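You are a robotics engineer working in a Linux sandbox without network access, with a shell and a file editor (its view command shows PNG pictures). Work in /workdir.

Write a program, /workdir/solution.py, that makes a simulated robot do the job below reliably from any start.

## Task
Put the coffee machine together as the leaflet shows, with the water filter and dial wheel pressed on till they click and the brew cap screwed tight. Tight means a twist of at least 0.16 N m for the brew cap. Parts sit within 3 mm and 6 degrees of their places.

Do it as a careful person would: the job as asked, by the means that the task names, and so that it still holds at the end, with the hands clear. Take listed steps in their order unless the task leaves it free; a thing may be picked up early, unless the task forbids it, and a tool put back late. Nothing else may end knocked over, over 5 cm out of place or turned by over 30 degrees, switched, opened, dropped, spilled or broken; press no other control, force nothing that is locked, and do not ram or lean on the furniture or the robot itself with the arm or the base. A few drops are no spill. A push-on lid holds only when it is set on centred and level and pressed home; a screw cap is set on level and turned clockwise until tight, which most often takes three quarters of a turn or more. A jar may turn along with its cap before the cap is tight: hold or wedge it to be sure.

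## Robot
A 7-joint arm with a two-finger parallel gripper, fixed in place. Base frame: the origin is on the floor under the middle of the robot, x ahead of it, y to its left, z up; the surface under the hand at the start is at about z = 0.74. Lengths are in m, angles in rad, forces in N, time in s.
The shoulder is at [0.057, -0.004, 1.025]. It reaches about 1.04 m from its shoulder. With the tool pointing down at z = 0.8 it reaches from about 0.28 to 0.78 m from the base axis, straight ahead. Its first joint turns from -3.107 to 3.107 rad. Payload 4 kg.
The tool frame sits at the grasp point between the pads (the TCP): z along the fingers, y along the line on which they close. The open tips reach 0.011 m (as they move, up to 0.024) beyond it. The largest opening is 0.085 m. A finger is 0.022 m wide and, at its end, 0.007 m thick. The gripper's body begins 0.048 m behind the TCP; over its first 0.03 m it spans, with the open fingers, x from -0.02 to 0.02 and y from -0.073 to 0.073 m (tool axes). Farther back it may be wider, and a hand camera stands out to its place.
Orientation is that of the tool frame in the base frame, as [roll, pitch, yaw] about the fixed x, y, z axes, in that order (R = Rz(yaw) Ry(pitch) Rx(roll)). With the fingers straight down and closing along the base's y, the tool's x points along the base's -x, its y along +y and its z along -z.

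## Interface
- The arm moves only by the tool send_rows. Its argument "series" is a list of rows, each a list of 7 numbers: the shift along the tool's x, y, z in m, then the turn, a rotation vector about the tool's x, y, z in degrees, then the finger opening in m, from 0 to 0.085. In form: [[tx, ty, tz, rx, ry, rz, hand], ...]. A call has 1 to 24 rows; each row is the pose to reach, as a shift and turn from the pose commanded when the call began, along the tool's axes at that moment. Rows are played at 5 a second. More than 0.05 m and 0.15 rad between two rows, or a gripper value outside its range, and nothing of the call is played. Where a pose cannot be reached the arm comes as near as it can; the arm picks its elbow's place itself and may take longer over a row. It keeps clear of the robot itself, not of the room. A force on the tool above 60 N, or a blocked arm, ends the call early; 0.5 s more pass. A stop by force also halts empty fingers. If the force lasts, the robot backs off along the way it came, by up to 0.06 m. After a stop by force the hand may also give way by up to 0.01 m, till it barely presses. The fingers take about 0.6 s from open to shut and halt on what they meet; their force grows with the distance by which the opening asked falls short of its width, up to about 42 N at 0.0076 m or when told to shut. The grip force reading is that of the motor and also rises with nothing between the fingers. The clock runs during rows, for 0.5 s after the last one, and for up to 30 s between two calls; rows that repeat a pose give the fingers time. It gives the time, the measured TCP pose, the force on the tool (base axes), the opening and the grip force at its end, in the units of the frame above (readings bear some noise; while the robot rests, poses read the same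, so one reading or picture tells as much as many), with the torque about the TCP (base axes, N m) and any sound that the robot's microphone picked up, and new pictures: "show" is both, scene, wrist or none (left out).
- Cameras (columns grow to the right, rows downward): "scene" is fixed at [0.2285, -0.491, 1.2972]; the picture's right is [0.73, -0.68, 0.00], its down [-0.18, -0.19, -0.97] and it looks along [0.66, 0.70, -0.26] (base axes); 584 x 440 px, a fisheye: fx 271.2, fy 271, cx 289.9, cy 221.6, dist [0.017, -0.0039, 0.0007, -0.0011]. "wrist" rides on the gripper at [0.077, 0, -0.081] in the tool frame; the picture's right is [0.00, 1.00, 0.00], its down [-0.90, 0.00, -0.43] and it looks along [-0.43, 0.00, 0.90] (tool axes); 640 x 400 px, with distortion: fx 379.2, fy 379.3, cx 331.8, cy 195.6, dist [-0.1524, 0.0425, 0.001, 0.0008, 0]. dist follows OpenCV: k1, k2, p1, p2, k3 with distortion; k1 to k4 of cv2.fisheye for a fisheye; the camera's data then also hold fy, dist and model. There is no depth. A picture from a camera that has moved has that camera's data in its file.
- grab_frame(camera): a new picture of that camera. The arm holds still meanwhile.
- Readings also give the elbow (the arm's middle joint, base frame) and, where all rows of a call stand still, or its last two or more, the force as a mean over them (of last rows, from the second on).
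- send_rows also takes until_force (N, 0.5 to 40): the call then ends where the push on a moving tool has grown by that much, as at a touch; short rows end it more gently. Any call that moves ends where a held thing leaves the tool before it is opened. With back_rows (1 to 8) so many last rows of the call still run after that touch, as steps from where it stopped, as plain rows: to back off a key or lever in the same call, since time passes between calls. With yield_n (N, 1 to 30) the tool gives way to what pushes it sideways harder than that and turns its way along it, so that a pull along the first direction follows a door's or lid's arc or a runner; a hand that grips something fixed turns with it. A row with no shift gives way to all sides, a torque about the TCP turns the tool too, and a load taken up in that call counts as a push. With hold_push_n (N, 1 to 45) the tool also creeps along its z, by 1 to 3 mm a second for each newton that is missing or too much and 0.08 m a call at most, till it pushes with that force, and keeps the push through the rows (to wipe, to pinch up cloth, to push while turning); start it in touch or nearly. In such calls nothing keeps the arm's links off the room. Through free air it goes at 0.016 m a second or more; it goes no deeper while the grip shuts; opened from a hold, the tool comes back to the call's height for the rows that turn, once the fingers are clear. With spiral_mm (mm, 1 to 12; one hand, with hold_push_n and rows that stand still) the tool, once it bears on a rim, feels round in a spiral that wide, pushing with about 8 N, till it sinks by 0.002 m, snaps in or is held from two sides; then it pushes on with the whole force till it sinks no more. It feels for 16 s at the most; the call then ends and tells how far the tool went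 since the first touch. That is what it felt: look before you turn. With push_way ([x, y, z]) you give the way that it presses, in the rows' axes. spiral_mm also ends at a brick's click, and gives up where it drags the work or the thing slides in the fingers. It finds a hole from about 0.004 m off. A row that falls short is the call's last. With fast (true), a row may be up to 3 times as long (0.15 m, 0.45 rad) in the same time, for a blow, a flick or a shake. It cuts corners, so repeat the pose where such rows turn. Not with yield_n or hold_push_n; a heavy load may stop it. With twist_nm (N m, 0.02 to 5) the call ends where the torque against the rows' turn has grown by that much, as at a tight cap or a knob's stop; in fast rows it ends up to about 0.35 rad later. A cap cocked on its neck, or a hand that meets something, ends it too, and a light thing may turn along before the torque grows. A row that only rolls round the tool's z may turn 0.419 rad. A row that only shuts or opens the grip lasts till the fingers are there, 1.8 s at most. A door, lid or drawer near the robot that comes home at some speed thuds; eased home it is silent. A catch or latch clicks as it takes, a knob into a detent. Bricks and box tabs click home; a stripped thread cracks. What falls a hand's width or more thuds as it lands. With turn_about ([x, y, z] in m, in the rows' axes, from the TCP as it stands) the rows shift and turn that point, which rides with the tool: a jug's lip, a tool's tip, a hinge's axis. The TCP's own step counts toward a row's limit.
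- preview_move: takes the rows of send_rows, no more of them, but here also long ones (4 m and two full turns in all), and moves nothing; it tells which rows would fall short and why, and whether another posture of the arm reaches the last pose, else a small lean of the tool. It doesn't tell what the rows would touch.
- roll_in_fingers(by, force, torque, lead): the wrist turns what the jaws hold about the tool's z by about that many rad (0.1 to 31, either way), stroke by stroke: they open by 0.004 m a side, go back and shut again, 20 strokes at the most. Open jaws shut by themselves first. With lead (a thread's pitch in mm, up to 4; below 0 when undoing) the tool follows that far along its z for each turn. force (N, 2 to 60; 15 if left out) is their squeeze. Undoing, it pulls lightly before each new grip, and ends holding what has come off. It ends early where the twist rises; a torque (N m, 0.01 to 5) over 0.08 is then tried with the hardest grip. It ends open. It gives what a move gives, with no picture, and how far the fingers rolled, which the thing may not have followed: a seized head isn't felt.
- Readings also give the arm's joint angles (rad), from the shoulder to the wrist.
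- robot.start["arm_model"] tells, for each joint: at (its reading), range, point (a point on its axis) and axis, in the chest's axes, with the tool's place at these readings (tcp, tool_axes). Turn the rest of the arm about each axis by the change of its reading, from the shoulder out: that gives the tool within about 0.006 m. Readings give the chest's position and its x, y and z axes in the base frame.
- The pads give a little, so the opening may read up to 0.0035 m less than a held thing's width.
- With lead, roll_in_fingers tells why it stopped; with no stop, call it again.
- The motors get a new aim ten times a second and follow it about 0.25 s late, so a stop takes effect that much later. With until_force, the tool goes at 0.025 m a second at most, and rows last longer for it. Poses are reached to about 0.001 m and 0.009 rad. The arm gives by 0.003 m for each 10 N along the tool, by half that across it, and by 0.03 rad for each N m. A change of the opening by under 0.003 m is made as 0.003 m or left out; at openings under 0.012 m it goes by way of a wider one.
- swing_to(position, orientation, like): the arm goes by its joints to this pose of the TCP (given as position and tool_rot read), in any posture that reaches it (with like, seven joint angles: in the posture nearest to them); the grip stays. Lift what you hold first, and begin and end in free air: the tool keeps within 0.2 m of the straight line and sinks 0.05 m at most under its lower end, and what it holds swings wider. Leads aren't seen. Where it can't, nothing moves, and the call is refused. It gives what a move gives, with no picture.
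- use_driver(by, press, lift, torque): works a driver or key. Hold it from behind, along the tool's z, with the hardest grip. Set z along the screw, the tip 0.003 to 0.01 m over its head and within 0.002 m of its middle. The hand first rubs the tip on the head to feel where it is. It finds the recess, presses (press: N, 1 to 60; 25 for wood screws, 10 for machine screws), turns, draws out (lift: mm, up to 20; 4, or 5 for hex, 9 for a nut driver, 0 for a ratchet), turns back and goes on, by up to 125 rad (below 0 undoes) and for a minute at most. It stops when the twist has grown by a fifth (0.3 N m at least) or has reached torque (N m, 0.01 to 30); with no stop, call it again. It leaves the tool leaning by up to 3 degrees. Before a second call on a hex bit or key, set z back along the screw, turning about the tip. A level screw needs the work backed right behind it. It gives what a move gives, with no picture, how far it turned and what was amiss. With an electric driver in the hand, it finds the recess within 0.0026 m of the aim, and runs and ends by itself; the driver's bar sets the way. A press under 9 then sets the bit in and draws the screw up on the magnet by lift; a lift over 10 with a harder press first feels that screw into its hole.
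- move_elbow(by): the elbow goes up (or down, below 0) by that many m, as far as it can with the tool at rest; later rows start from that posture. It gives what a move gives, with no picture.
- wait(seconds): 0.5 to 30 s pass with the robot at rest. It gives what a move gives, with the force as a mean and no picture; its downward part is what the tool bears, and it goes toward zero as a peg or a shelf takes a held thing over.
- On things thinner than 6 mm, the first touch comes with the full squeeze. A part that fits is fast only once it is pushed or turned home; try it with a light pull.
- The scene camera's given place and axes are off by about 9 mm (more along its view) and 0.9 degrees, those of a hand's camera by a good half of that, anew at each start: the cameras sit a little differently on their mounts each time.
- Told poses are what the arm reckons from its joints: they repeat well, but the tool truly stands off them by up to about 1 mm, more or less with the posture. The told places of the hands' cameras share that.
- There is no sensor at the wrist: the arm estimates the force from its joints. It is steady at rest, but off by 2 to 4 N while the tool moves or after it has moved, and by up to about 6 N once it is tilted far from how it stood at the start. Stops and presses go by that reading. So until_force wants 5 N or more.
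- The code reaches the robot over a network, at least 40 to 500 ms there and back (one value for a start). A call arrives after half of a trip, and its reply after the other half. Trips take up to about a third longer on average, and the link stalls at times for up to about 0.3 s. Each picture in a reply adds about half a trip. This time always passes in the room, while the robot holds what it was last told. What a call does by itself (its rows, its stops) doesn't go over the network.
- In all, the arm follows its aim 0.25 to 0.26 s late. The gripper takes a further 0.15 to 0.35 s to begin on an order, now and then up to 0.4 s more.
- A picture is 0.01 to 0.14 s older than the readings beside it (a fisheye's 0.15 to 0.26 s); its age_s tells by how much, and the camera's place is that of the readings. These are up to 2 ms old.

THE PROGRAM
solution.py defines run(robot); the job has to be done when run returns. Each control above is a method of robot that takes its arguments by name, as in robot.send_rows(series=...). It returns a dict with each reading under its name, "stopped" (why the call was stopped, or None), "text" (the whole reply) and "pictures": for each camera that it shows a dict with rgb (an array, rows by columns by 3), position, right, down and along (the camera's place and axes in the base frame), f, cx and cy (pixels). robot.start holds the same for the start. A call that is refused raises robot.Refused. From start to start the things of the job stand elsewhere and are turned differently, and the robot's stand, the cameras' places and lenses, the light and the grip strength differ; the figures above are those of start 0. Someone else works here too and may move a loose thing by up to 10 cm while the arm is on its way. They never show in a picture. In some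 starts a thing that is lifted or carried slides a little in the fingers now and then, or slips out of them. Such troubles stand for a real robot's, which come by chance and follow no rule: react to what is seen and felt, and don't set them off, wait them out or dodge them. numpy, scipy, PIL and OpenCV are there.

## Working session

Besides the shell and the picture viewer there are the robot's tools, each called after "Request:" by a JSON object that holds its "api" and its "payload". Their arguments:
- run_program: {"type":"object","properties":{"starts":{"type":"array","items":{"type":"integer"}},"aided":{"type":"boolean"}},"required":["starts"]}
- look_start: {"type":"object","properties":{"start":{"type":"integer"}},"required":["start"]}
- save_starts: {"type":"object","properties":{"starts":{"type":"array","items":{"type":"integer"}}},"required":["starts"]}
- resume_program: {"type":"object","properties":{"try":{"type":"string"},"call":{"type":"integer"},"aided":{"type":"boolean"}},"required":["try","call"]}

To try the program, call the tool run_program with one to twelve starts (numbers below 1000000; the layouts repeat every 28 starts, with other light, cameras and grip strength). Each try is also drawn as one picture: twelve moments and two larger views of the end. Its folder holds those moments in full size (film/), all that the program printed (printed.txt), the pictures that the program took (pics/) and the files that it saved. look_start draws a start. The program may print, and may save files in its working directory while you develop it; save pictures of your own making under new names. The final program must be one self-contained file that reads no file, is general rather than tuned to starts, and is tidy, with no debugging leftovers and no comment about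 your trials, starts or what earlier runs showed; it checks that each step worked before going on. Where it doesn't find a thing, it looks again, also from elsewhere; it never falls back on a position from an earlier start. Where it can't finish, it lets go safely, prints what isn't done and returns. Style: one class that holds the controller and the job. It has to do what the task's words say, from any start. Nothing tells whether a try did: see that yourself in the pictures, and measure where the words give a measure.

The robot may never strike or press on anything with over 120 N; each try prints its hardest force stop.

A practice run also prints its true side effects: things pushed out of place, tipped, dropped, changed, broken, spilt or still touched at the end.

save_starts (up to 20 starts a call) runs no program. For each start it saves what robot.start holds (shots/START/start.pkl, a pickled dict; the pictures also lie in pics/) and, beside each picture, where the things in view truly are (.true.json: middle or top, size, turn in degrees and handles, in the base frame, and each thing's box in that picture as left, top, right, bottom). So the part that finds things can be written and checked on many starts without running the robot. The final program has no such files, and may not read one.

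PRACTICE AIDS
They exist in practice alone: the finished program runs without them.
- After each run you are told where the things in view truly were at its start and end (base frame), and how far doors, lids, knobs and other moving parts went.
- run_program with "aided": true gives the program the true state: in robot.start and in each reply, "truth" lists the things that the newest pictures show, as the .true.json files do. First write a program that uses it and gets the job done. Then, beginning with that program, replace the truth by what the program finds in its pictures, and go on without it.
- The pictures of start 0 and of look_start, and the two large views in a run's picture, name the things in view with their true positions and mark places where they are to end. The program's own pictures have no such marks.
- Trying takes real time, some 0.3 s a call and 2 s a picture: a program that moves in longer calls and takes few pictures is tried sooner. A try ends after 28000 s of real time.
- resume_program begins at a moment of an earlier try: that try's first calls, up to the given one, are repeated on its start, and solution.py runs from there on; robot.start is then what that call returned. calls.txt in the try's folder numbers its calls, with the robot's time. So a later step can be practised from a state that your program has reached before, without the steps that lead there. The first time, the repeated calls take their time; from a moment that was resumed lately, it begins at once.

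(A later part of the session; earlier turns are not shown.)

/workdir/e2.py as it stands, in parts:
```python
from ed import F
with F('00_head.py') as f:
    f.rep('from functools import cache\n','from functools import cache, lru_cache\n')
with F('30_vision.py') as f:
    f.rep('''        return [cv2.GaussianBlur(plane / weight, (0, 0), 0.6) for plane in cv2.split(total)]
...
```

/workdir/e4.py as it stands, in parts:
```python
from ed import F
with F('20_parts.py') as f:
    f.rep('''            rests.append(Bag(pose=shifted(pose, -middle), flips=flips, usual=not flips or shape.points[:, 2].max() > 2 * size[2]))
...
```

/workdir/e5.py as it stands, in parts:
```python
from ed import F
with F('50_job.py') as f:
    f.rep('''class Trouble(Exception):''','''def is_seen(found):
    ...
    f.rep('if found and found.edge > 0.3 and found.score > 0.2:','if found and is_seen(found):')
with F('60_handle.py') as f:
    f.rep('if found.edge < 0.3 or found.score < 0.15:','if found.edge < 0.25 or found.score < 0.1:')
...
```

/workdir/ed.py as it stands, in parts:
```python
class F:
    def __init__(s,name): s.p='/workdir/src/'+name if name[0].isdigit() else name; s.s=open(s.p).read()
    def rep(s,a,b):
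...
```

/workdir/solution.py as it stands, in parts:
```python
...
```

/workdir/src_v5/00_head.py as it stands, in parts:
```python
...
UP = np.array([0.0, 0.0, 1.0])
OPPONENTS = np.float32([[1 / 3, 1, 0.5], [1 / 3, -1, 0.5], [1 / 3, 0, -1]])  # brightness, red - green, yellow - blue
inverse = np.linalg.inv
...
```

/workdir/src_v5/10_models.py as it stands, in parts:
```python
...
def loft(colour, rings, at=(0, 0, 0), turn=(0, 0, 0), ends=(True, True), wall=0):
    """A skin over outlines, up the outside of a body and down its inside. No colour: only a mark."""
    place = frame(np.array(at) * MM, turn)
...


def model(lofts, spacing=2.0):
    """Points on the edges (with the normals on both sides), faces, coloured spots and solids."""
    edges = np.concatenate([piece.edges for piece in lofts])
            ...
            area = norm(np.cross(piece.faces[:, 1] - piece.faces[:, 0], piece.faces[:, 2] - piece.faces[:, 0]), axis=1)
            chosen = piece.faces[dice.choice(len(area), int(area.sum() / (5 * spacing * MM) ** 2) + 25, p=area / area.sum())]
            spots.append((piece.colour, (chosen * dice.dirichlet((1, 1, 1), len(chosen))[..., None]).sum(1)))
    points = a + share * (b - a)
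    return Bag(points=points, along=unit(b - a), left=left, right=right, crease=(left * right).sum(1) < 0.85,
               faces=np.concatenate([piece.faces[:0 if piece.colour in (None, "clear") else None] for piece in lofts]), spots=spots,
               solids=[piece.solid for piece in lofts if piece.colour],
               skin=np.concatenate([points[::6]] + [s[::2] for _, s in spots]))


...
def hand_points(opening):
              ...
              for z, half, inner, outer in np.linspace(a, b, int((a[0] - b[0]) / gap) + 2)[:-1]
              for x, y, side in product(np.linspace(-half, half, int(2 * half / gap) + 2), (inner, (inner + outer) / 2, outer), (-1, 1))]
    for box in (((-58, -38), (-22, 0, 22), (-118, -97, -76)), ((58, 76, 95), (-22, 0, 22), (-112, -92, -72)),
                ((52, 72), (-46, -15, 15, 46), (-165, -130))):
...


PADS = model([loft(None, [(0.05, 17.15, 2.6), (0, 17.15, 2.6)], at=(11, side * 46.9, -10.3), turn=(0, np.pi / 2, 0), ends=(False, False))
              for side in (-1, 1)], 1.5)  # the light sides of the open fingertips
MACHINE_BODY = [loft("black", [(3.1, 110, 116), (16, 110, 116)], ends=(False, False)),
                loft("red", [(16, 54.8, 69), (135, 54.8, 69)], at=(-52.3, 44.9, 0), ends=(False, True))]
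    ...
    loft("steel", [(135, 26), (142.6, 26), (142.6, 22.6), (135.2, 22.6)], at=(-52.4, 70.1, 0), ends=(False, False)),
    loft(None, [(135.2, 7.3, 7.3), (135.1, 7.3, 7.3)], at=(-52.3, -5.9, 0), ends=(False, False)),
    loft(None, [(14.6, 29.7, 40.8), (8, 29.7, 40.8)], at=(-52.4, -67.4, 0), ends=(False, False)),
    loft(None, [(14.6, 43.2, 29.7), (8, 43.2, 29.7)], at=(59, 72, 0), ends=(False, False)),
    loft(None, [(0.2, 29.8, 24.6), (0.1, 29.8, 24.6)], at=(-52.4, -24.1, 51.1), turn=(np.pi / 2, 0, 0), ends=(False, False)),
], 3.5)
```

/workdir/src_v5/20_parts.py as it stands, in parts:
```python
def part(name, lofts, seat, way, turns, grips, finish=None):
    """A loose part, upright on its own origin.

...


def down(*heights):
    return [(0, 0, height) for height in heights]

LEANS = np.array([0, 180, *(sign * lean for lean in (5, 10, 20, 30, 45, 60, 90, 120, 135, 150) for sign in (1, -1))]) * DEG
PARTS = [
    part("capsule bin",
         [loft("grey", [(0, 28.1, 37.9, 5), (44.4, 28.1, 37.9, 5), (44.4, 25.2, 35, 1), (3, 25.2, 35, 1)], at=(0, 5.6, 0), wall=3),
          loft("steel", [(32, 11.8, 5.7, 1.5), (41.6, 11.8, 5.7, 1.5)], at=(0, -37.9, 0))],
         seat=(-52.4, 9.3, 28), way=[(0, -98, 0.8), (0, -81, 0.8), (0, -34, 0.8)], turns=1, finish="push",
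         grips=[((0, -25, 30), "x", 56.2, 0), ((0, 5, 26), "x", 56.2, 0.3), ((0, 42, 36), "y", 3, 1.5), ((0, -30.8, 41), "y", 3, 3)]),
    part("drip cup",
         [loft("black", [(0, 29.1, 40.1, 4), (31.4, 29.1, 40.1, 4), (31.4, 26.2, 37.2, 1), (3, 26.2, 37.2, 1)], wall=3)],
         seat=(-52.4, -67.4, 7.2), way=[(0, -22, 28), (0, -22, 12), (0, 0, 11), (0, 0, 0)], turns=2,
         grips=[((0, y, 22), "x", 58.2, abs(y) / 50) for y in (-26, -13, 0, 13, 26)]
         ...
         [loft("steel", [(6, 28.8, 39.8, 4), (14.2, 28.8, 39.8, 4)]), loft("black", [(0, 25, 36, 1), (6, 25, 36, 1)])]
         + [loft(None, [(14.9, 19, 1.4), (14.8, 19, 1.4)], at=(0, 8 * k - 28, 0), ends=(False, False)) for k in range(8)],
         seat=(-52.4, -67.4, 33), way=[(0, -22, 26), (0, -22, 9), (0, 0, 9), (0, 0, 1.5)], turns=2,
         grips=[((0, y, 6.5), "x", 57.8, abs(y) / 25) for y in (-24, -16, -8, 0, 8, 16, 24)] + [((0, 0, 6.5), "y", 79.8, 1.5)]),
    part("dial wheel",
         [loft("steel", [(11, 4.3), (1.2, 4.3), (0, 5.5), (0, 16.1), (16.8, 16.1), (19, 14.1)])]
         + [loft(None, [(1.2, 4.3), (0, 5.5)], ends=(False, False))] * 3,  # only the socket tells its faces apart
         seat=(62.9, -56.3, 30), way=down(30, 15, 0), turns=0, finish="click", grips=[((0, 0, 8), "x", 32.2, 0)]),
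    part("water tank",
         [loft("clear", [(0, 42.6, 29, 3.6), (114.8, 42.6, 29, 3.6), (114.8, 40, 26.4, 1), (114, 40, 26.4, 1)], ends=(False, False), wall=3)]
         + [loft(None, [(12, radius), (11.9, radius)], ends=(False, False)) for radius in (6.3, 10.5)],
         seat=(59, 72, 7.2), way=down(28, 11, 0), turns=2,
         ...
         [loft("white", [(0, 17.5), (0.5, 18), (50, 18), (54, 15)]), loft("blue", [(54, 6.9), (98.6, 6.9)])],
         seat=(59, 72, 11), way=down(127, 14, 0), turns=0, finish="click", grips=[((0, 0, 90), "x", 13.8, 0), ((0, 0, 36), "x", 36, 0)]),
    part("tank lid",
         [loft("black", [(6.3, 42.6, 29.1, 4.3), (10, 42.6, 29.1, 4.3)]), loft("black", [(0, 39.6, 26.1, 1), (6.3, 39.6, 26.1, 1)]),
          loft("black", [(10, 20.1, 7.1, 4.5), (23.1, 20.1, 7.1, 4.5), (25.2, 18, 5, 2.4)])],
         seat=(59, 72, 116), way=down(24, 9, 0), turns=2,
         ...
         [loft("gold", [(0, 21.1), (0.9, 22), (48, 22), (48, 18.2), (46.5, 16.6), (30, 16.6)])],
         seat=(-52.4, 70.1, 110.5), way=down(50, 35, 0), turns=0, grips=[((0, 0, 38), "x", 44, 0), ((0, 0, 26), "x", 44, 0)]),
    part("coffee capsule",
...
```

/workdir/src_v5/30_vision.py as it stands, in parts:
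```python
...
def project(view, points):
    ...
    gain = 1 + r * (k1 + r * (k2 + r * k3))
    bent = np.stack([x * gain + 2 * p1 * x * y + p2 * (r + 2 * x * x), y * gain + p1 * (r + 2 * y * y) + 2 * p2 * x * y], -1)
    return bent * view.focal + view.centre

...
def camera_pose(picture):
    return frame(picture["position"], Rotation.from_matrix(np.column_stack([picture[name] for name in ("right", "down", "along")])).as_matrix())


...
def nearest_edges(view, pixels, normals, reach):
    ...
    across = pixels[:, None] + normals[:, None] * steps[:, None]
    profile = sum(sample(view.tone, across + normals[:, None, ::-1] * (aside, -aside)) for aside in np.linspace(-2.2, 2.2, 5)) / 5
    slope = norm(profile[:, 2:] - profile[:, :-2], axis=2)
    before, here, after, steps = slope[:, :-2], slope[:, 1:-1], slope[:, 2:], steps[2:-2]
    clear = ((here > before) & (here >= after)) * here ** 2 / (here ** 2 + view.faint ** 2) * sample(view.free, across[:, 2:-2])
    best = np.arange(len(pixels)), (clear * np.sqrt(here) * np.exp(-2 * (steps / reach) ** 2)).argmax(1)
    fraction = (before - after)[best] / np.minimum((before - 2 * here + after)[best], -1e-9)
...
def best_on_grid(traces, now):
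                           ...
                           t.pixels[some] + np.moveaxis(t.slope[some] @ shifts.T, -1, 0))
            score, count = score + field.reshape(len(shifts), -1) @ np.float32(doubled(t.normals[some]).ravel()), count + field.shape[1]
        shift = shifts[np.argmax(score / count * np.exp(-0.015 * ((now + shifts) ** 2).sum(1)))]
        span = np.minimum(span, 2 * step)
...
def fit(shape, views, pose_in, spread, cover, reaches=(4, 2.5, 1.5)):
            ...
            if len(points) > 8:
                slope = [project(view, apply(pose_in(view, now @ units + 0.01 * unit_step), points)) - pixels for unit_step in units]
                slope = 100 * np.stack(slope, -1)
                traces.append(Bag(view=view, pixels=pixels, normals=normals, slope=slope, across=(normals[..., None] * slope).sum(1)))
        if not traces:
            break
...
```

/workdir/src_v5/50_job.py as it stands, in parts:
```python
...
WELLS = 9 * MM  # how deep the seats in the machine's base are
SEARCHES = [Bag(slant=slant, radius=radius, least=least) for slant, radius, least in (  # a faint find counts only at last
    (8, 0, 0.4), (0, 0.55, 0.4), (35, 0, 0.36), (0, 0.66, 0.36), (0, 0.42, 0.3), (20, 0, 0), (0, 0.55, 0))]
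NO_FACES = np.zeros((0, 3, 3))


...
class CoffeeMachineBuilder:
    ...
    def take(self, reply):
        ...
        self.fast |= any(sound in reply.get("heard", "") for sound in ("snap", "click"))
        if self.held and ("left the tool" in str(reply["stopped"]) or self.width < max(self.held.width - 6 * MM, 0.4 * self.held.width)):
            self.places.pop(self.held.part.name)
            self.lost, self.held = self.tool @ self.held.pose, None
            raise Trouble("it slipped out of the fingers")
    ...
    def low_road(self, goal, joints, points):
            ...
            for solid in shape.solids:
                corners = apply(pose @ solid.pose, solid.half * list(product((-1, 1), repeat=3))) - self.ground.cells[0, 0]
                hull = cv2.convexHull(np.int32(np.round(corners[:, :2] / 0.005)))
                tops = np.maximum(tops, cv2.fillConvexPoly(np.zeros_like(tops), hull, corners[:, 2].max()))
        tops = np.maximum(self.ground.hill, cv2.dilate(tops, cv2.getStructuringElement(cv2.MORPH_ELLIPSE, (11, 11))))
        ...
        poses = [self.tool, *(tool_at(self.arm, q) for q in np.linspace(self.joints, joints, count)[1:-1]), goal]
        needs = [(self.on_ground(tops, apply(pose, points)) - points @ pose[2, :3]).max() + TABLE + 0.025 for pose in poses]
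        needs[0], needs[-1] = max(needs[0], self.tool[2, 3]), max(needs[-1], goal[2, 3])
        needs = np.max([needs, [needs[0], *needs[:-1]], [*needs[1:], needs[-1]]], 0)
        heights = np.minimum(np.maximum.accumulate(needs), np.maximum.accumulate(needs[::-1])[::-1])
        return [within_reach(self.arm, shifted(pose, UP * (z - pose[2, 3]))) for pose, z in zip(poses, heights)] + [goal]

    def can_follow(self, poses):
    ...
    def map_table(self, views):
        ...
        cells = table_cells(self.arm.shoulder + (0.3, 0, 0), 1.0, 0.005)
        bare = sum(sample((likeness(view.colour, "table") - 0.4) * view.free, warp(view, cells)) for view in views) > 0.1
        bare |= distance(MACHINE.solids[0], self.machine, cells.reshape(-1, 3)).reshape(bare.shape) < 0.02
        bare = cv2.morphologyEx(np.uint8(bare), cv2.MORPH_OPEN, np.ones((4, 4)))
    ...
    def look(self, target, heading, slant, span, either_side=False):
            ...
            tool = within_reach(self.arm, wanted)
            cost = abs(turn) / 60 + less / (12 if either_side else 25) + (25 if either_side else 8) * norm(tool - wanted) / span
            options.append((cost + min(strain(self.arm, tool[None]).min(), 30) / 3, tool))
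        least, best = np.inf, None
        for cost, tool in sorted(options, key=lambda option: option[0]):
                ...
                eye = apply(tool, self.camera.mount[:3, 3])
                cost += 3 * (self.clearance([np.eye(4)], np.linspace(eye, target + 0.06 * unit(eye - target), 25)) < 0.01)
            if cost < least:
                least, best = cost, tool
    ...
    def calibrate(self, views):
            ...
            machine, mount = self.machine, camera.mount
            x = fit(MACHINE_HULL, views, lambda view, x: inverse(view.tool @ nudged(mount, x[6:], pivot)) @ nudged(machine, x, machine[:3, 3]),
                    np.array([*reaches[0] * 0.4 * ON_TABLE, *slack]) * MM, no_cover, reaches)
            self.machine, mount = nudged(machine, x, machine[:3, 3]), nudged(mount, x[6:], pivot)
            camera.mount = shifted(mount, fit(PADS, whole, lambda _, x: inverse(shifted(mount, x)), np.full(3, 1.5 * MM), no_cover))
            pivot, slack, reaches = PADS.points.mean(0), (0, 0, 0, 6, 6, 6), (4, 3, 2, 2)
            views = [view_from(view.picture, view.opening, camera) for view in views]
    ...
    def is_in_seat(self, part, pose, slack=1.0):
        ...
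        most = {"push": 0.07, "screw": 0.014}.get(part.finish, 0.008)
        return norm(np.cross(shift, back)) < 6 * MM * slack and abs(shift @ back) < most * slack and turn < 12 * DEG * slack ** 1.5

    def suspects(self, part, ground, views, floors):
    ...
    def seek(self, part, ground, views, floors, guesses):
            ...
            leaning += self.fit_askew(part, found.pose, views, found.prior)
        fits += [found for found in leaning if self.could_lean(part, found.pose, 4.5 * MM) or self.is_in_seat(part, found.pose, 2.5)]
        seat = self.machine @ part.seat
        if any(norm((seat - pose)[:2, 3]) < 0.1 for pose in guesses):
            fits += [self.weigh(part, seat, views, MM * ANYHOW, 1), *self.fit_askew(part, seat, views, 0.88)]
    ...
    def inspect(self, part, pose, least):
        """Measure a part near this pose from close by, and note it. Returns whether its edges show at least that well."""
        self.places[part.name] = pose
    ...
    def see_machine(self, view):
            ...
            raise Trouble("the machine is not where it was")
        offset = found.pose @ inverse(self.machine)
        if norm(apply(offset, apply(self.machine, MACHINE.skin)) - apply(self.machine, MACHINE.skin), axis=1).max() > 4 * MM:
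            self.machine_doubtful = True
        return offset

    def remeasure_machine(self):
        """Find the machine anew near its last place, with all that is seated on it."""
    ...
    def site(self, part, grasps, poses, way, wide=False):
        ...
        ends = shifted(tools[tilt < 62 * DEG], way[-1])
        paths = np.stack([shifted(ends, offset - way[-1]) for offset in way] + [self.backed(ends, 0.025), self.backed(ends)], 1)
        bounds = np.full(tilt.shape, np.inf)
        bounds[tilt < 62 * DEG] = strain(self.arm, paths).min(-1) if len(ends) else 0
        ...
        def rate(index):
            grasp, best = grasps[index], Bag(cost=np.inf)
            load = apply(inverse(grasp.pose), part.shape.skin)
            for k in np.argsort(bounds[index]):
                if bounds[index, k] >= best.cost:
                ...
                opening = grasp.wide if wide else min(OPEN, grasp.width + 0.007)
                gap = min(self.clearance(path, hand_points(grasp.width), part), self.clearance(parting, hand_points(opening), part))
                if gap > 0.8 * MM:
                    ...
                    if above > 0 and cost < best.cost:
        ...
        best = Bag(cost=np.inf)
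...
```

```bash
cd /workdir; cp sol.py /tmp/sol_before.py; cat > /tmp/tidy.py <<'EOF'
import sys; sys.path.insert(0,'/workdir')
from ed import F
with F('10_models.py') as f:
    f.rep('''            chosen = piece.faces[dice.choice(len(area), int(area.sum() / (5 * spacing * MM) ** 2) + 25, p=area / area.sum())]
''','''            count = int(area.sum() / (5 * spacing * MM) ** 2) + 25
            chosen = piece.faces[dice.choice(len(area), count, p=area / area.sum())]
''')
    f.rep('''    points = a + share * (b - a)
''','''    points = a + share * (b - a)
    opaque = [piece.faces for piece in lofts if piece.colour not in (None, "clear")]
''')
    f.rep('''               faces=np.concatenate([piece.faces[:0 if piece.colour in (None, "clear") else None] for piece in lofts]), spots=spots,
''','''               faces=np.concatenate([NO_FACES, *opaque]), spots=spots,
''')
    f.rep('''              for x, y, side in product(np.linspace(-half, half, int(2 * half / gap) + 2), (inner, (inner + outer) / 2, outer), (-1, 1))]
''','''              for x in np.linspace(-half, half, int(2 * half / gap) + 2)
              for y, side in product((inner, (inner + outer) / 2, outer), (-1, 1))]
''')
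    f.rep('''PADS = model([loft(None, [(0.05, 17.15, 2.6), (0, 17.15, 2.6)], at=(11, side * 46.9, -10.3), turn=(0, np.pi / 2, 0), ends=(False, False))
              for side in (-1, 1)], 1.5)  # the light sides of the open fingertips
''','''PADS = model([mark([(0.05, 17.15, 2.6), (0, 17.15, 2.6)], at=(11, side * 46.9, -10.3), turn=(0, np.pi / 2, 0))
              for side in (-1, 1)], 1.5)  # the light sides of the open fingertips
''')
    f.rep('''    loft(None, [(135.2, 7.3, 7.3), (135.1, 7.3, 7.3)], at=(-52.3, -5.9, 0), ends=(False, False)),
    loft(None, [(14.6, 29.7, 40.8), (8, 29.7, 40.8)], at=(-52.4, -67.4, 0), ends=(False, False)),
    loft(None, [(14.6, 43.2, 29.7), (8, 43.2, 29.7)], at=(59, 72, 0), ends=(False, False)),
    loft(None, [(0.2, 29.8, 24.6), (0.1, 29.8, 24.6)], at=(-52.4, -24.1, 51.1), turn=(np.pi / 2, 0, 0), ends=(False, False)),
''','''    mark([(135.2, 7.3, 7.3), (135.1, 7.3, 7.3)], at=(-52.3, -5.9, 0)),
    mark([(14.6, 29.7, 40.8), (8, 29.7, 40.8)], at=(-52.4, -67.4, 0)),
    mark([(14.6, 43.2, 29.7), (8, 43.2, 29.7)], at=(59, 72, 0)),
    mark([(0.2, 29.8, 24.6), (0.1, 29.8, 24.6)], at=(-52.4, -24.1, 51.1), turn=(np.pi / 2, 0, 0)),
''')
    f.rep('''up the outside of a body and down its inside. No colour: only a mark."""''','''up the outside of a body and down its inside."""''')
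    f.rep('''def model(lofts, spacing=2.0):
''','''def mark(rings, **place):
    """Edges that can be seen but have no body of their own."""
    return loft(None, rings, ends=(False, False), **place)


def model(lofts, spacing=2.0):
''')
with F('00_head.py') as f:
    f.rep('''OPPONENTS =''','''NO_FACES = np.zeros((0, 3, 3))
OPPONENTS =''')
with F('20_parts.py') as f:
    f.swap('def part(name','def down(','''def rests_of(shape, turns):
    """The ways in which a shape can lie on the table, and how likely each is."""
    rests = []
    for x, y in ((0, 0), (0, 90), (90, 0), (0, -90), (-90, 0), (180, 0)):
        pose = frame(rotation=(x * DEG, y * DEG, 0))
        flips, points = flips_of(pose), apply(pose, shape.points)
        size = np.ptp(points, axis=0)
        is_new = flips == 2 or len(rests) <= (1, 4, 2)[turns] and (turns or not x)
        if not flips or is_new and size[2] < 2.1 * size[:2].min():
            middle = points.min(0) + size / 2 * (1, 1, 0)
            usual = not flips or shape.points[:, 2].max() > 2 * size[2]
            steady = flips == 1 or np.ptp(points[points[:, 2] < middle[2] + 0.1 * MM, 0]) > size[0] / 2
            rests.append(Bag(pose=shifted(pose, -middle), flips=flips, prior=1 if usual else 0.92 if steady else 0.82))
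    return rests


def grasps_of(shape, turns, grips):
    """Each grip at all leans and depths at which the open hand is free of the shape."""
    grasps, sides = [], (0, np.pi) if turns == 1 else (0,)
    for (middle, axis, width, cost), side, lean, depth in product(grips, sides, LEANS, (12, 8, 4, 0)):
        pose = frame(np.array(middle) * MM) @ pointing_down(side + (np.pi / 2 if axis == "x" else 0), lean)
        pose = pose @ frame(UP * (depth * MM - fingertip(width * MM)))
        wide = min(OPEN, (width + 20) * MM)
        if min(distance(solid, np.eye(4), apply(pose, hand_points(wide))).min() for solid in shape.solids) > MM:
            grasps.append(Bag(pose=pose, width=width * MM, wide=wide, cost=cost + 0.004 * (12 - depth) ** 2))
    return grasps


def part(name, lofts, seat, way, turns, grips, finish=None):
    """A loose part, upright on its own origin.

    seat: its place in the machine's axes. way: offsets from there, from where it is measured in the hand,
    by the mouth of the seat, to where it is let go. turns: in how many headings it fits (0: in any).
    grips: a point that the tips must reach, the axis along which they close, the width and a cost.
    """
    shape = model(lofts)
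    return Bag(name=name, shape=shape, seat=frame(np.array(seat) * MM), way=np.array(way) * MM, turns=turns,
               finish=finish, middle=(shape.points.min(0) + shape.points.max(0)) / 2,
               rests=rests_of(shape, turns), grasps=grasps_of(shape, turns, grips),
               twins=np.array([spin(2 * np.pi * k / (turns or 24)) for k in range(turns or 24)]))


''')
    f.rep('''LEANS = np.array([0, 180, *(sign * lean for lean in (5, 10, 20, 30, 45, 60, 90, 120, 135, 150) for sign in (1, -1))]) * DEG
''','''LEANS = np.array([0, 180, *np.outer((5, 10, 20, 30, 45, 60, 90, 120, 135, 150), (1, -1)).ravel()]) * DEG
''')
    f.rep('''(3, 25.2, 35, 1)], at=(0, 5.6, 0), wall=3),''','''(3, 25.2, 35, 1)],
               at=(0, 5.6, 0), wall=3),''')
    f.rep('''((0, 5, 26), "x", 56.2, 0.3), ((0, 42''','''((0, 5, 26), "x", 56.2, 0.3),
                ((0, 42''')
    f.rep('''(3, 26.2, 37.2, 1)], wall=3)],''','''(3, 26.2, 37.2, 1)],
               wall=3)],''')
    f.rep('''[loft(None, [(14.9, 19, 1.4), (14.8, 19, 1.4)], at=(0, 8 * k - 28, 0), ends=(False, False)) for''','''[mark([(14.9, 19, 1.4), (14.8, 19, 1.4)], at=(0, 8 * k - 28, 0)) for''')
    f.rep('''for y in (-24, -16, -8, 0, 8, 16, 24)] +''','''for y in range(-24, 25, 8)] +''')
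    f.rep('''[loft(None, [(1.2, 4.3), (0, 5.5)], ends=(False, False))] * 3''','''[mark([(1.2, 4.3), (0, 5.5)])] * 3''')
    f.rep('''(114, 40, 26.4, 1)], ends=(False, False), wall=3)]''','''(114, 40, 26.4, 1)],
               ends=(False, False), wall=3)]''')
    f.rep('''[loft(None, [(12, radius), (11.9, radius)], ends=(False, False)) for''','''[mark([(12, radius), (11.9, radius)]) for''')
    f.rep('''finish="click", grips=[((0, 0, 90)''','''finish="click",
         grips=[((0, 0, 90)''')
    f.rep('''(10, 42.6, 29.1, 4.3)]), loft("black"''','''(10, 42.6, 29.1, 4.3)]),
          loft("black"''')
    f.rep('''turns=0, grips=[((0, 0, 38)''','''turns=0,
         grips=[((0, 0, 38)''')
with F('30_vision.py') as f:
    f.rep('''(r + 2 * x * x), y * gain''','''(r + 2 * x * x),
                     y * gain''')
    f.rep('''    return frame(picture["position"], Rotation.from_matrix(np.column_stack([picture[name] for name in ("right", "down", "along")])).as_matrix())
''','''    axes = np.column_stack([picture[name] for name in ("right", "down", "along")])
    return frame(picture["position"], Rotation.from_matrix(axes).as_matrix())
''')
    f.rep('''    profile = sum(sample(view.tone, across + normals[:, None, ::-1] * (aside, -aside)) for aside in np.linspace(-2.2, 2.2, 5)) / 5
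''','''    along = normals[:, None, ::-1] * (1, -1)
    profile = sum(sample(view.tone, across + along * aside) for aside in np.linspace(-2.2, 2.2, 5)) / 5
''')
    f.rep('''    clear = ((here > before) & (here >= after)) * here ** 2 / (here ** 2 + view.faint ** 2) * sample(view.free, across[:, 2:-2])
''','''    peaks = (here > before) & (here >= after)
    clear = peaks * here ** 2 / (here ** 2 + view.faint ** 2) * sample(view.free, across[:, 2:-2])
''')
    f.rep('''            score, count = score + field.reshape(len(shifts), -1) @ np.float32(doubled(t.normals[some]).ravel()), count + field.shape[1]
''','''            score += field.reshape(len(shifts), -1) @ np.float32(doubled(t.normals[some]).ravel())
            count += field.shape[1]
''')
    f.rep('''                slope = [project(view, apply(pose_in(view, now @ units + 0.01 * unit_step), points)) - pixels for unit_step in units]
                slope = 100 * np.stack(slope, -1)
                traces.append(Bag(view=view, pixels=pixels, normals=normals, slope=slope, across=(normals[..., None] * slope).sum(1)))
''','''                poses = [pose_in(view, now @ units + 0.01 * step) for step in units]
                slope = 100 * np.stack([project(view, apply(pose, points)) - pixels for pose in poses], -1)
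                across = (normals[..., None] * slope).sum(1)
                traces.append(Bag(view=view, pixels=pixels, normals=normals, slope=slope, across=across))
''')
with F('50_job.py') as f:
    f.rep('''SEARCHES = [Bag(slant=slant, radius=radius, least=least) for slant, radius, least in (  # a faint find counts only at last
    (8, 0, 0.4), (0, 0.55, 0.4), (35, 0, 0.36), (0, 0.66, 0.36), (0, 0.42, 0.3), (20, 0, 0), (0, 0.55, 0))]
NO_FACES = np.zeros((0, 3, 3))
''','''SEARCHES = [  # a slanted look near by or a sweep at a radius; a faint find counts only at last
    Bag(slant=slant, radius=radius, least=least) for slant, radius, least in
    ((8, 0, 0.4), (0, 0.55, 0.4), (35, 0, 0.36), (0, 0.66, 0.36), (0, 0.42, 0.3), (20, 0, 0), (0, 0.55, 0))]
''')
    f.rep('''        if self.held and ("left the tool" in str(reply["stopped"]) or self.width < max(self.held.width - 6 * MM, 0.4 * self.held.width)):
''','''        if self.held and ("left the tool" in str(reply["stopped"])
                          or self.width < max(self.held.width - 6 * MM, 0.4 * self.held.width)):
''')
    f.rep('''                corners = apply(pose @ solid.pose, solid.half * list(product((-1, 1), repeat=3))) - self.ground.cells[0, 0]
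''','''                corners = apply(pose @ solid.pose, solid.half * list(product((-1, 1), repeat=3)))
                corners -= self.ground.cells[0, 0]
''')
    f.rep('''        needs = [(self.on_ground(tops, apply(pose, points)) - points @ pose[2, :3]).max() + TABLE + 0.025 for pose in poses]
''','''        needs = [(self.on_ground(tops, apply(pose, points)) - points @ pose[2, :3]).max() + TABLE + 0.025
                 for pose in poses]
''')
    f.rep('''        return [within_reach(self.arm, shifted(pose, UP * (z - pose[2, 3]))) for pose, z in zip(poses, heights)] + [goal]
''','''        road = [within_reach(self.arm, shifted(pose, UP * (z - pose[2, 3]))) for pose, z in zip(poses, heights)]
        return [*road, goal]
''')
    f.rep('''        bare = sum(sample((likeness(view.colour, "table") - 0.4) * view.free, warp(view, cells)) for view in views) > 0.1
''','''        votes = [sample((likeness(view.colour, "table") - 0.4) * view.free, warp(view, cells)) for view in views]
        bare = sum(votes) > 0.1
''')
    f.rep('''            cost = abs(turn) / 60 + less / (12 if either_side else 25) + (25 if either_side else 8) * norm(tool - wanted) / span
''','''            cost = abs(turn) / 60 + less / (12 if either_side else 25)
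            cost += (25 if either_side else 8) * norm(tool - wanted) / span
''')
    f.rep('''                cost += 3 * (self.clearance([np.eye(4)], np.linspace(eye, target + 0.06 * unit(eye - target), 25)) < 0.01)
''','''                ray = np.linspace(eye, target + 0.06 * unit(eye - target), 25)
                cost += 3 * (self.clearance([np.eye(4)], ray) < 0.01)
''')
    f.rep('''            x = fit(MACHINE_HULL, views, lambda view, x: inverse(view.tool @ nudged(mount, x[6:], pivot)) @ nudged(machine, x, machine[:3, 3]),
                    np.array([*reaches[0] * 0.4 * ON_TABLE, *slack]) * MM, no_cover, reaches)
''','''
            def pose_in(view, x):
                return inverse(view.tool @ nudged(mount, x[6:], pivot)) @ nudged(machine, x, machine[:3, 3])
            spread = np.array([*reaches[0] * 0.4 * ON_TABLE, *slack]) * MM
            x = fit(MACHINE_HULL, views, pose_in, spread, no_cover, reaches)
''')
    f.rep('''            camera.mount = shifted(mount, fit(PADS, whole, lambda _, x: inverse(shifted(mount, x)), np.full(3, 1.5 * MM), no_cover))
''','''            shift = fit(PADS, whole, lambda _, x: inverse(shifted(mount, x)), np.full(3, 1.5 * MM), no_cover)
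            camera.mount = shifted(mount, shift)
''')
    f.rep('''        return norm(np.cross(shift, back)) < 6 * MM * slack and abs(shift @ back) < most * slack and turn < 12 * DEG * slack ** 1.5
''','''        return (norm(np.cross(shift, back)) < 6 * MM * slack and abs(shift @ back) < most * slack
                and turn < 12 * DEG * slack ** 1.5)
''')
    f.rep('''        fits += [found for found in leaning if self.could_lean(part, found.pose, 4.5 * MM) or self.is_in_seat(part, found.pose, 2.5)]
''','''        fits += [found for found in leaning
                 if self.could_lean(part, found.pose, 4.5 * MM) or self.is_in_seat(part, found.pose, 2.5)]
''')
    f.rep('''"""Measure a part near this pose from close by, and note it. Returns whether its edges show at least that well."""''',
          '''"""Measure a part near this pose from close by. Returns whether its edges show at least that well."""''')
    f.rep('''        if norm(apply(offset, apply(self.machine, MACHINE.skin)) - apply(self.machine, MACHINE.skin), axis=1).max() > 4 * MM:
''','''        if norm(apply(found.pose, MACHINE.skin) - apply(self.machine, MACHINE.skin), axis=1).max() > 4 * MM:
''')
    f.rep('''        offset = found.pose @ inverse(self.machine)
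''','')
    f.rep('''        return offset

''','''        return found.pose @ inverse(self.machine)

''')
    f.rep('''        paths = np.stack([shifted(ends, offset - way[-1]) for offset in way] + [self.backed(ends, 0.025), self.backed(ends)], 1)
''','''        paths = np.stack([*(shifted(ends, offset - way[-1]) for offset in way),
                          self.backed(ends, 0.025), self.backed(ends)], 1)
''')
    f.rep('''                gap = min(self.clearance(path, hand_points(grasp.width), part), self.clearance(parting, hand_points(opening), part))
                if gap > 0.8 * MM:
                    above = self.clearance(self.rise(path[0], load), np.concatenate([hand_points(grasp.width)[::4], load]), part)
                    cost = bounds[index, k] + 2.5 * np.exp(-gap / 0.004) + 3 * np.exp(-above / 0.004) + 60 * self.hills(path).dip
''','''                gap = min(self.clearance(path, hand, part), self.clearance(parting, hand_points(opening), part))
                if gap > 0.8 * MM:
                    above = self.clearance(self.rise(path[0], load), np.concatenate([hand[::4], load]), part)
                    cost = bounds[index, k] + 2.5 * np.exp(-gap / 0.004) + 3 * np.exp(-above / 0.004)
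                    cost += 60 * self.hills(path).dip
''')
    f.rep('''            load = apply(inverse(grasp.pose), part.shape.skin)
''','''            hand, load = hand_points(grasp.width), apply(inverse(grasp.pose), part.shape.skin)
''')
    f.rep('''"""A site on the table. A part that is laid down there has its top turned no farther from the arm than its foot."""''',
          '''"""A site on the table. A part that is laid down there does not point its top away from the arm."""''')
    f.rep('''        targets = [(0, seat)] + [((2 if flips else 4) + 3 * rest.flips + 5 * (0 < flips == rest.flips), self.stage(part, part.grasps, rest, spot))
                                 for rest in part.rests if rest.flips <= flips]
        options = [(extra + cost + target.bounds[index], index, target) for extra, target in targets for index, cost in enumerate(costs)]
''','''        targets = [(0, seat)]
        for rest in part.rests:
            if rest.flips <= flips:
                detour = (2 if flips else 4) + 3 * rest.flips + 5 * (0 < flips == rest.flips)
                targets.append((detour, self.stage(part, part.grasps, rest, spot)))
        options = [(detour + cost + target.bounds[index], index, target)
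                   for detour, target in targets for index, cost in enumerate(costs)]
''')
    f.rep('''source=source.rate(index), target=target.rate(index), direct=target is seat)''','''source=source.rate(index),
                               target=target.rate(index), direct=target is seat)''')
    f.rep('''        for angle, heading, lean, side, high in product(range(0, 360, 20), range(0, 360, 90), (0, 20, -20, 40, -40), (0, 1), (0, 1)):
''','''        for angle, heading, lean, side, high in product(
                range(0, 360, 20), range(0, 360, 90), (0, 20, -20, 40, -40), (0, 1), (0, 1)):
''')
    f.rep('''                cost = strain(self.arm, np.array(tools)).min() + abs(lean) / 40 + 2 * side + high + 30 * norm(goal - spot)
''','''                cost = strain(self.arm, np.array(tools)).min() + abs(lean) / 40 + 2 * side + high
                cost += 30 * norm(goal - spot)
''')
with F('60_handle.py') as f:
    f.rep('''        part = self.held.part
        grasp = Bag(pose=inverse(self.held.pose), width=round(self.width, 3), wide=min(OPEN, round(self.width + 0.01, 3)))
''','''        part, width = self.held.part, round(self.width, 3)
        grasp = Bag(pose=inverse(self.held.pose), width=width, wide=min(OPEN, width + 0.01))
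''')
    f.rep('''        if self.follow(line(self.tool, tools[1], 0.005) + (line(tools[1], tools[2], 0.005) if len(tools) > 3 else []), until_force=9):
''','''        approach = [pose for start, end in zip([self.tool, *tools[1:]], tools[1:-1]) for pose in line(start, end, 0.005)]
        if self.follow(approach, until_force=9):
''')
    f.rep('''            views.append(self.picture() if heading is None else self.look(middle, heading, 50 * DEG, 0.27, either_side=True))
            views[-1].from_base = views[-1].from_base @ self.see_machine(views[-1])
''','''            view = self.picture() if heading is None else self.look(middle, heading, 50 * DEG, 0.27, either_side=True)
            view.from_base = view.from_base @ self.see_machine(view)
            views.append(view)
''')
    f.rep('''        for step in (lambda: self.held and self.put_down(), self.open_hand, lambda: self.move(*self.rise(self.tool, self.load_points()))):
''','''        for step in (lambda: self.held and self.put_down(), self.open_hand,
                     lambda: self.move(*self.rise(self.tool, self.load_points()))):
''')
EOF
python3 /tmp/tidy.py && python3 build.py; grep -n '.\{121,\}' src/*.py | cut -c1-200
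cat > /tmp/cmp.py <<'EOF'
import sys; sys.path[:0]=['/workdir','/tmp']
import numpy as np, sol, sol_before as old
from types import SimpleNamespace as Bag
def same(a,b,path):
    if isinstance(a,Bag):
        assert vars(a).keys()==vars(b).keys(),path
        for k in vars(a): same(getattr(a,k),getattr(b,k),path+'.'+k)
    elif isinstance(a,(list,tuple)):
        assert len(a)==len(b),(path,len(a),len(b))
        for i,(x,y) in enumerate(zip(a,b)): same(x,y,path+'[%d]'%i)
    elif isinstance(a,np.ndarray): assert a.shape==b.shape and np.allclose(a,b,atol=1e-12),path
    elif isinstance(a,float): assert abs(a-b)<1e-12,path
    else: assert a==b,path
for n in 'PARTS MACHINE MACHINE_HULL PADS LEANS SEARCHES'.split(): same(getattr(sol,n),getattr(old,n),n)
same(sol.hand_points(.05),old.hand_points(.05),'hp'); print('same')
EOF
OMP_NUM_THREADS=1 python3 /tmp/cmp.py; cat mem.py
```

```text
src/60_handle.py:99:        approach = [pose for start, end in zip([self.tool, *tools[1:]], tools[1:-1]) for pose in line(start, end, 0.005)]
same
import resource,time
def m(t): print(t,resource.getrusage(0).ru_maxrss//1024,'MB',round(time.process_time(),1),'s')
from ep import *
for run in sys.argv[1:]:
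    n0=min(int(s.split('state')[-1][:-4]) for s in glob.glob(f'runs/{run}/state*.pkl')); N=[n for n in ns(run) if n<=n0][-8:]
    D=[ld(run,n) for n in N]; B=builder(run,D[-1]); B.places={}; V=[d.view for d in D]; T={k:v for d in D for k,v in d.T.items()}
    B.sweep=lambda r:(V,relief(V,B.arm.shoulder+apply(spin(B.bearing(B.machine[:3,3])),np.array([.4,0,0])),.72))
    B.survey(); m(run+' '+str(len(B.places))+' worst %.1f'%max(1e3*norm(apply(B.places[k],P[k].middle)-T[k]['centre']) for k in B.places)); del D,V,B
```

```bash
cd /workdir; python3 - <<'EOF'
from ed import F
with F('60_handle.py') as f:
    f.rep('''        approach = [pose for start, end in zip([self.tool, *tools[1:]], tools[1:-1]) for pose in line(start, end, 0.005)]
        if self.follow(approach, until_force=9):
''','''        legs = zip([self.tool, *tools[1:]], tools[1:-1])
        if self.follow([pose for start, end in legs for pose in line(start, end, 0.005)], until_force=9):
''')
EOF
python3 build.py; grep -c '.\{121,\}' sol.py; ls runs | tail -42 | tr '\n' ' '; nproc; free -g | head -2
for r in $(ls runs | grep '^018_' | head -6); do (OMP_NUM_THREADS=1 timeout 500 python3 mem.py $r 2>&1 | tail -1) & done; wait
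```

```text
0
012_start2 013_start2 014_start0 015_start1 015_start10 015_start5 015_start9 016_start1 016_start18 016_start21 016_start26 016_start5 016_start9 017_start14 017_start19 017_start20 017_start22 017_start23 017_start24 017_start25 017_start27 017_start30 017_start31 017_start32 017_start35 018_start19 018_start20 018_start24 018_start25 018_start32 018_start36 018_start39 018_start40 019_start41 019_start42 019_start43 019_start44 019_start45 019_start46 019_start47 019_start48 020_start25 2
               total        used        free      shared  buff/cache   available
Mem:               3           0           3           0           0           3
018_start25 11 worst 2.4 299 MB 11.7 s
018_start19 11 worst 4.0 299 MB 11.6 s
018_start20 11 worst 1.8 299 MB 12.8 s
018_start36 11 worst 2.3 299 MB 12.0 s
018_start24 11 worst 2.2 299 MB 12.3 s
018_start32 11 worst 2.0 299 MB 12.9 s
```

```bash
cd /workdir; cp sol.py solution.py; cp -r src src_v6
```

```text
(no output)
```

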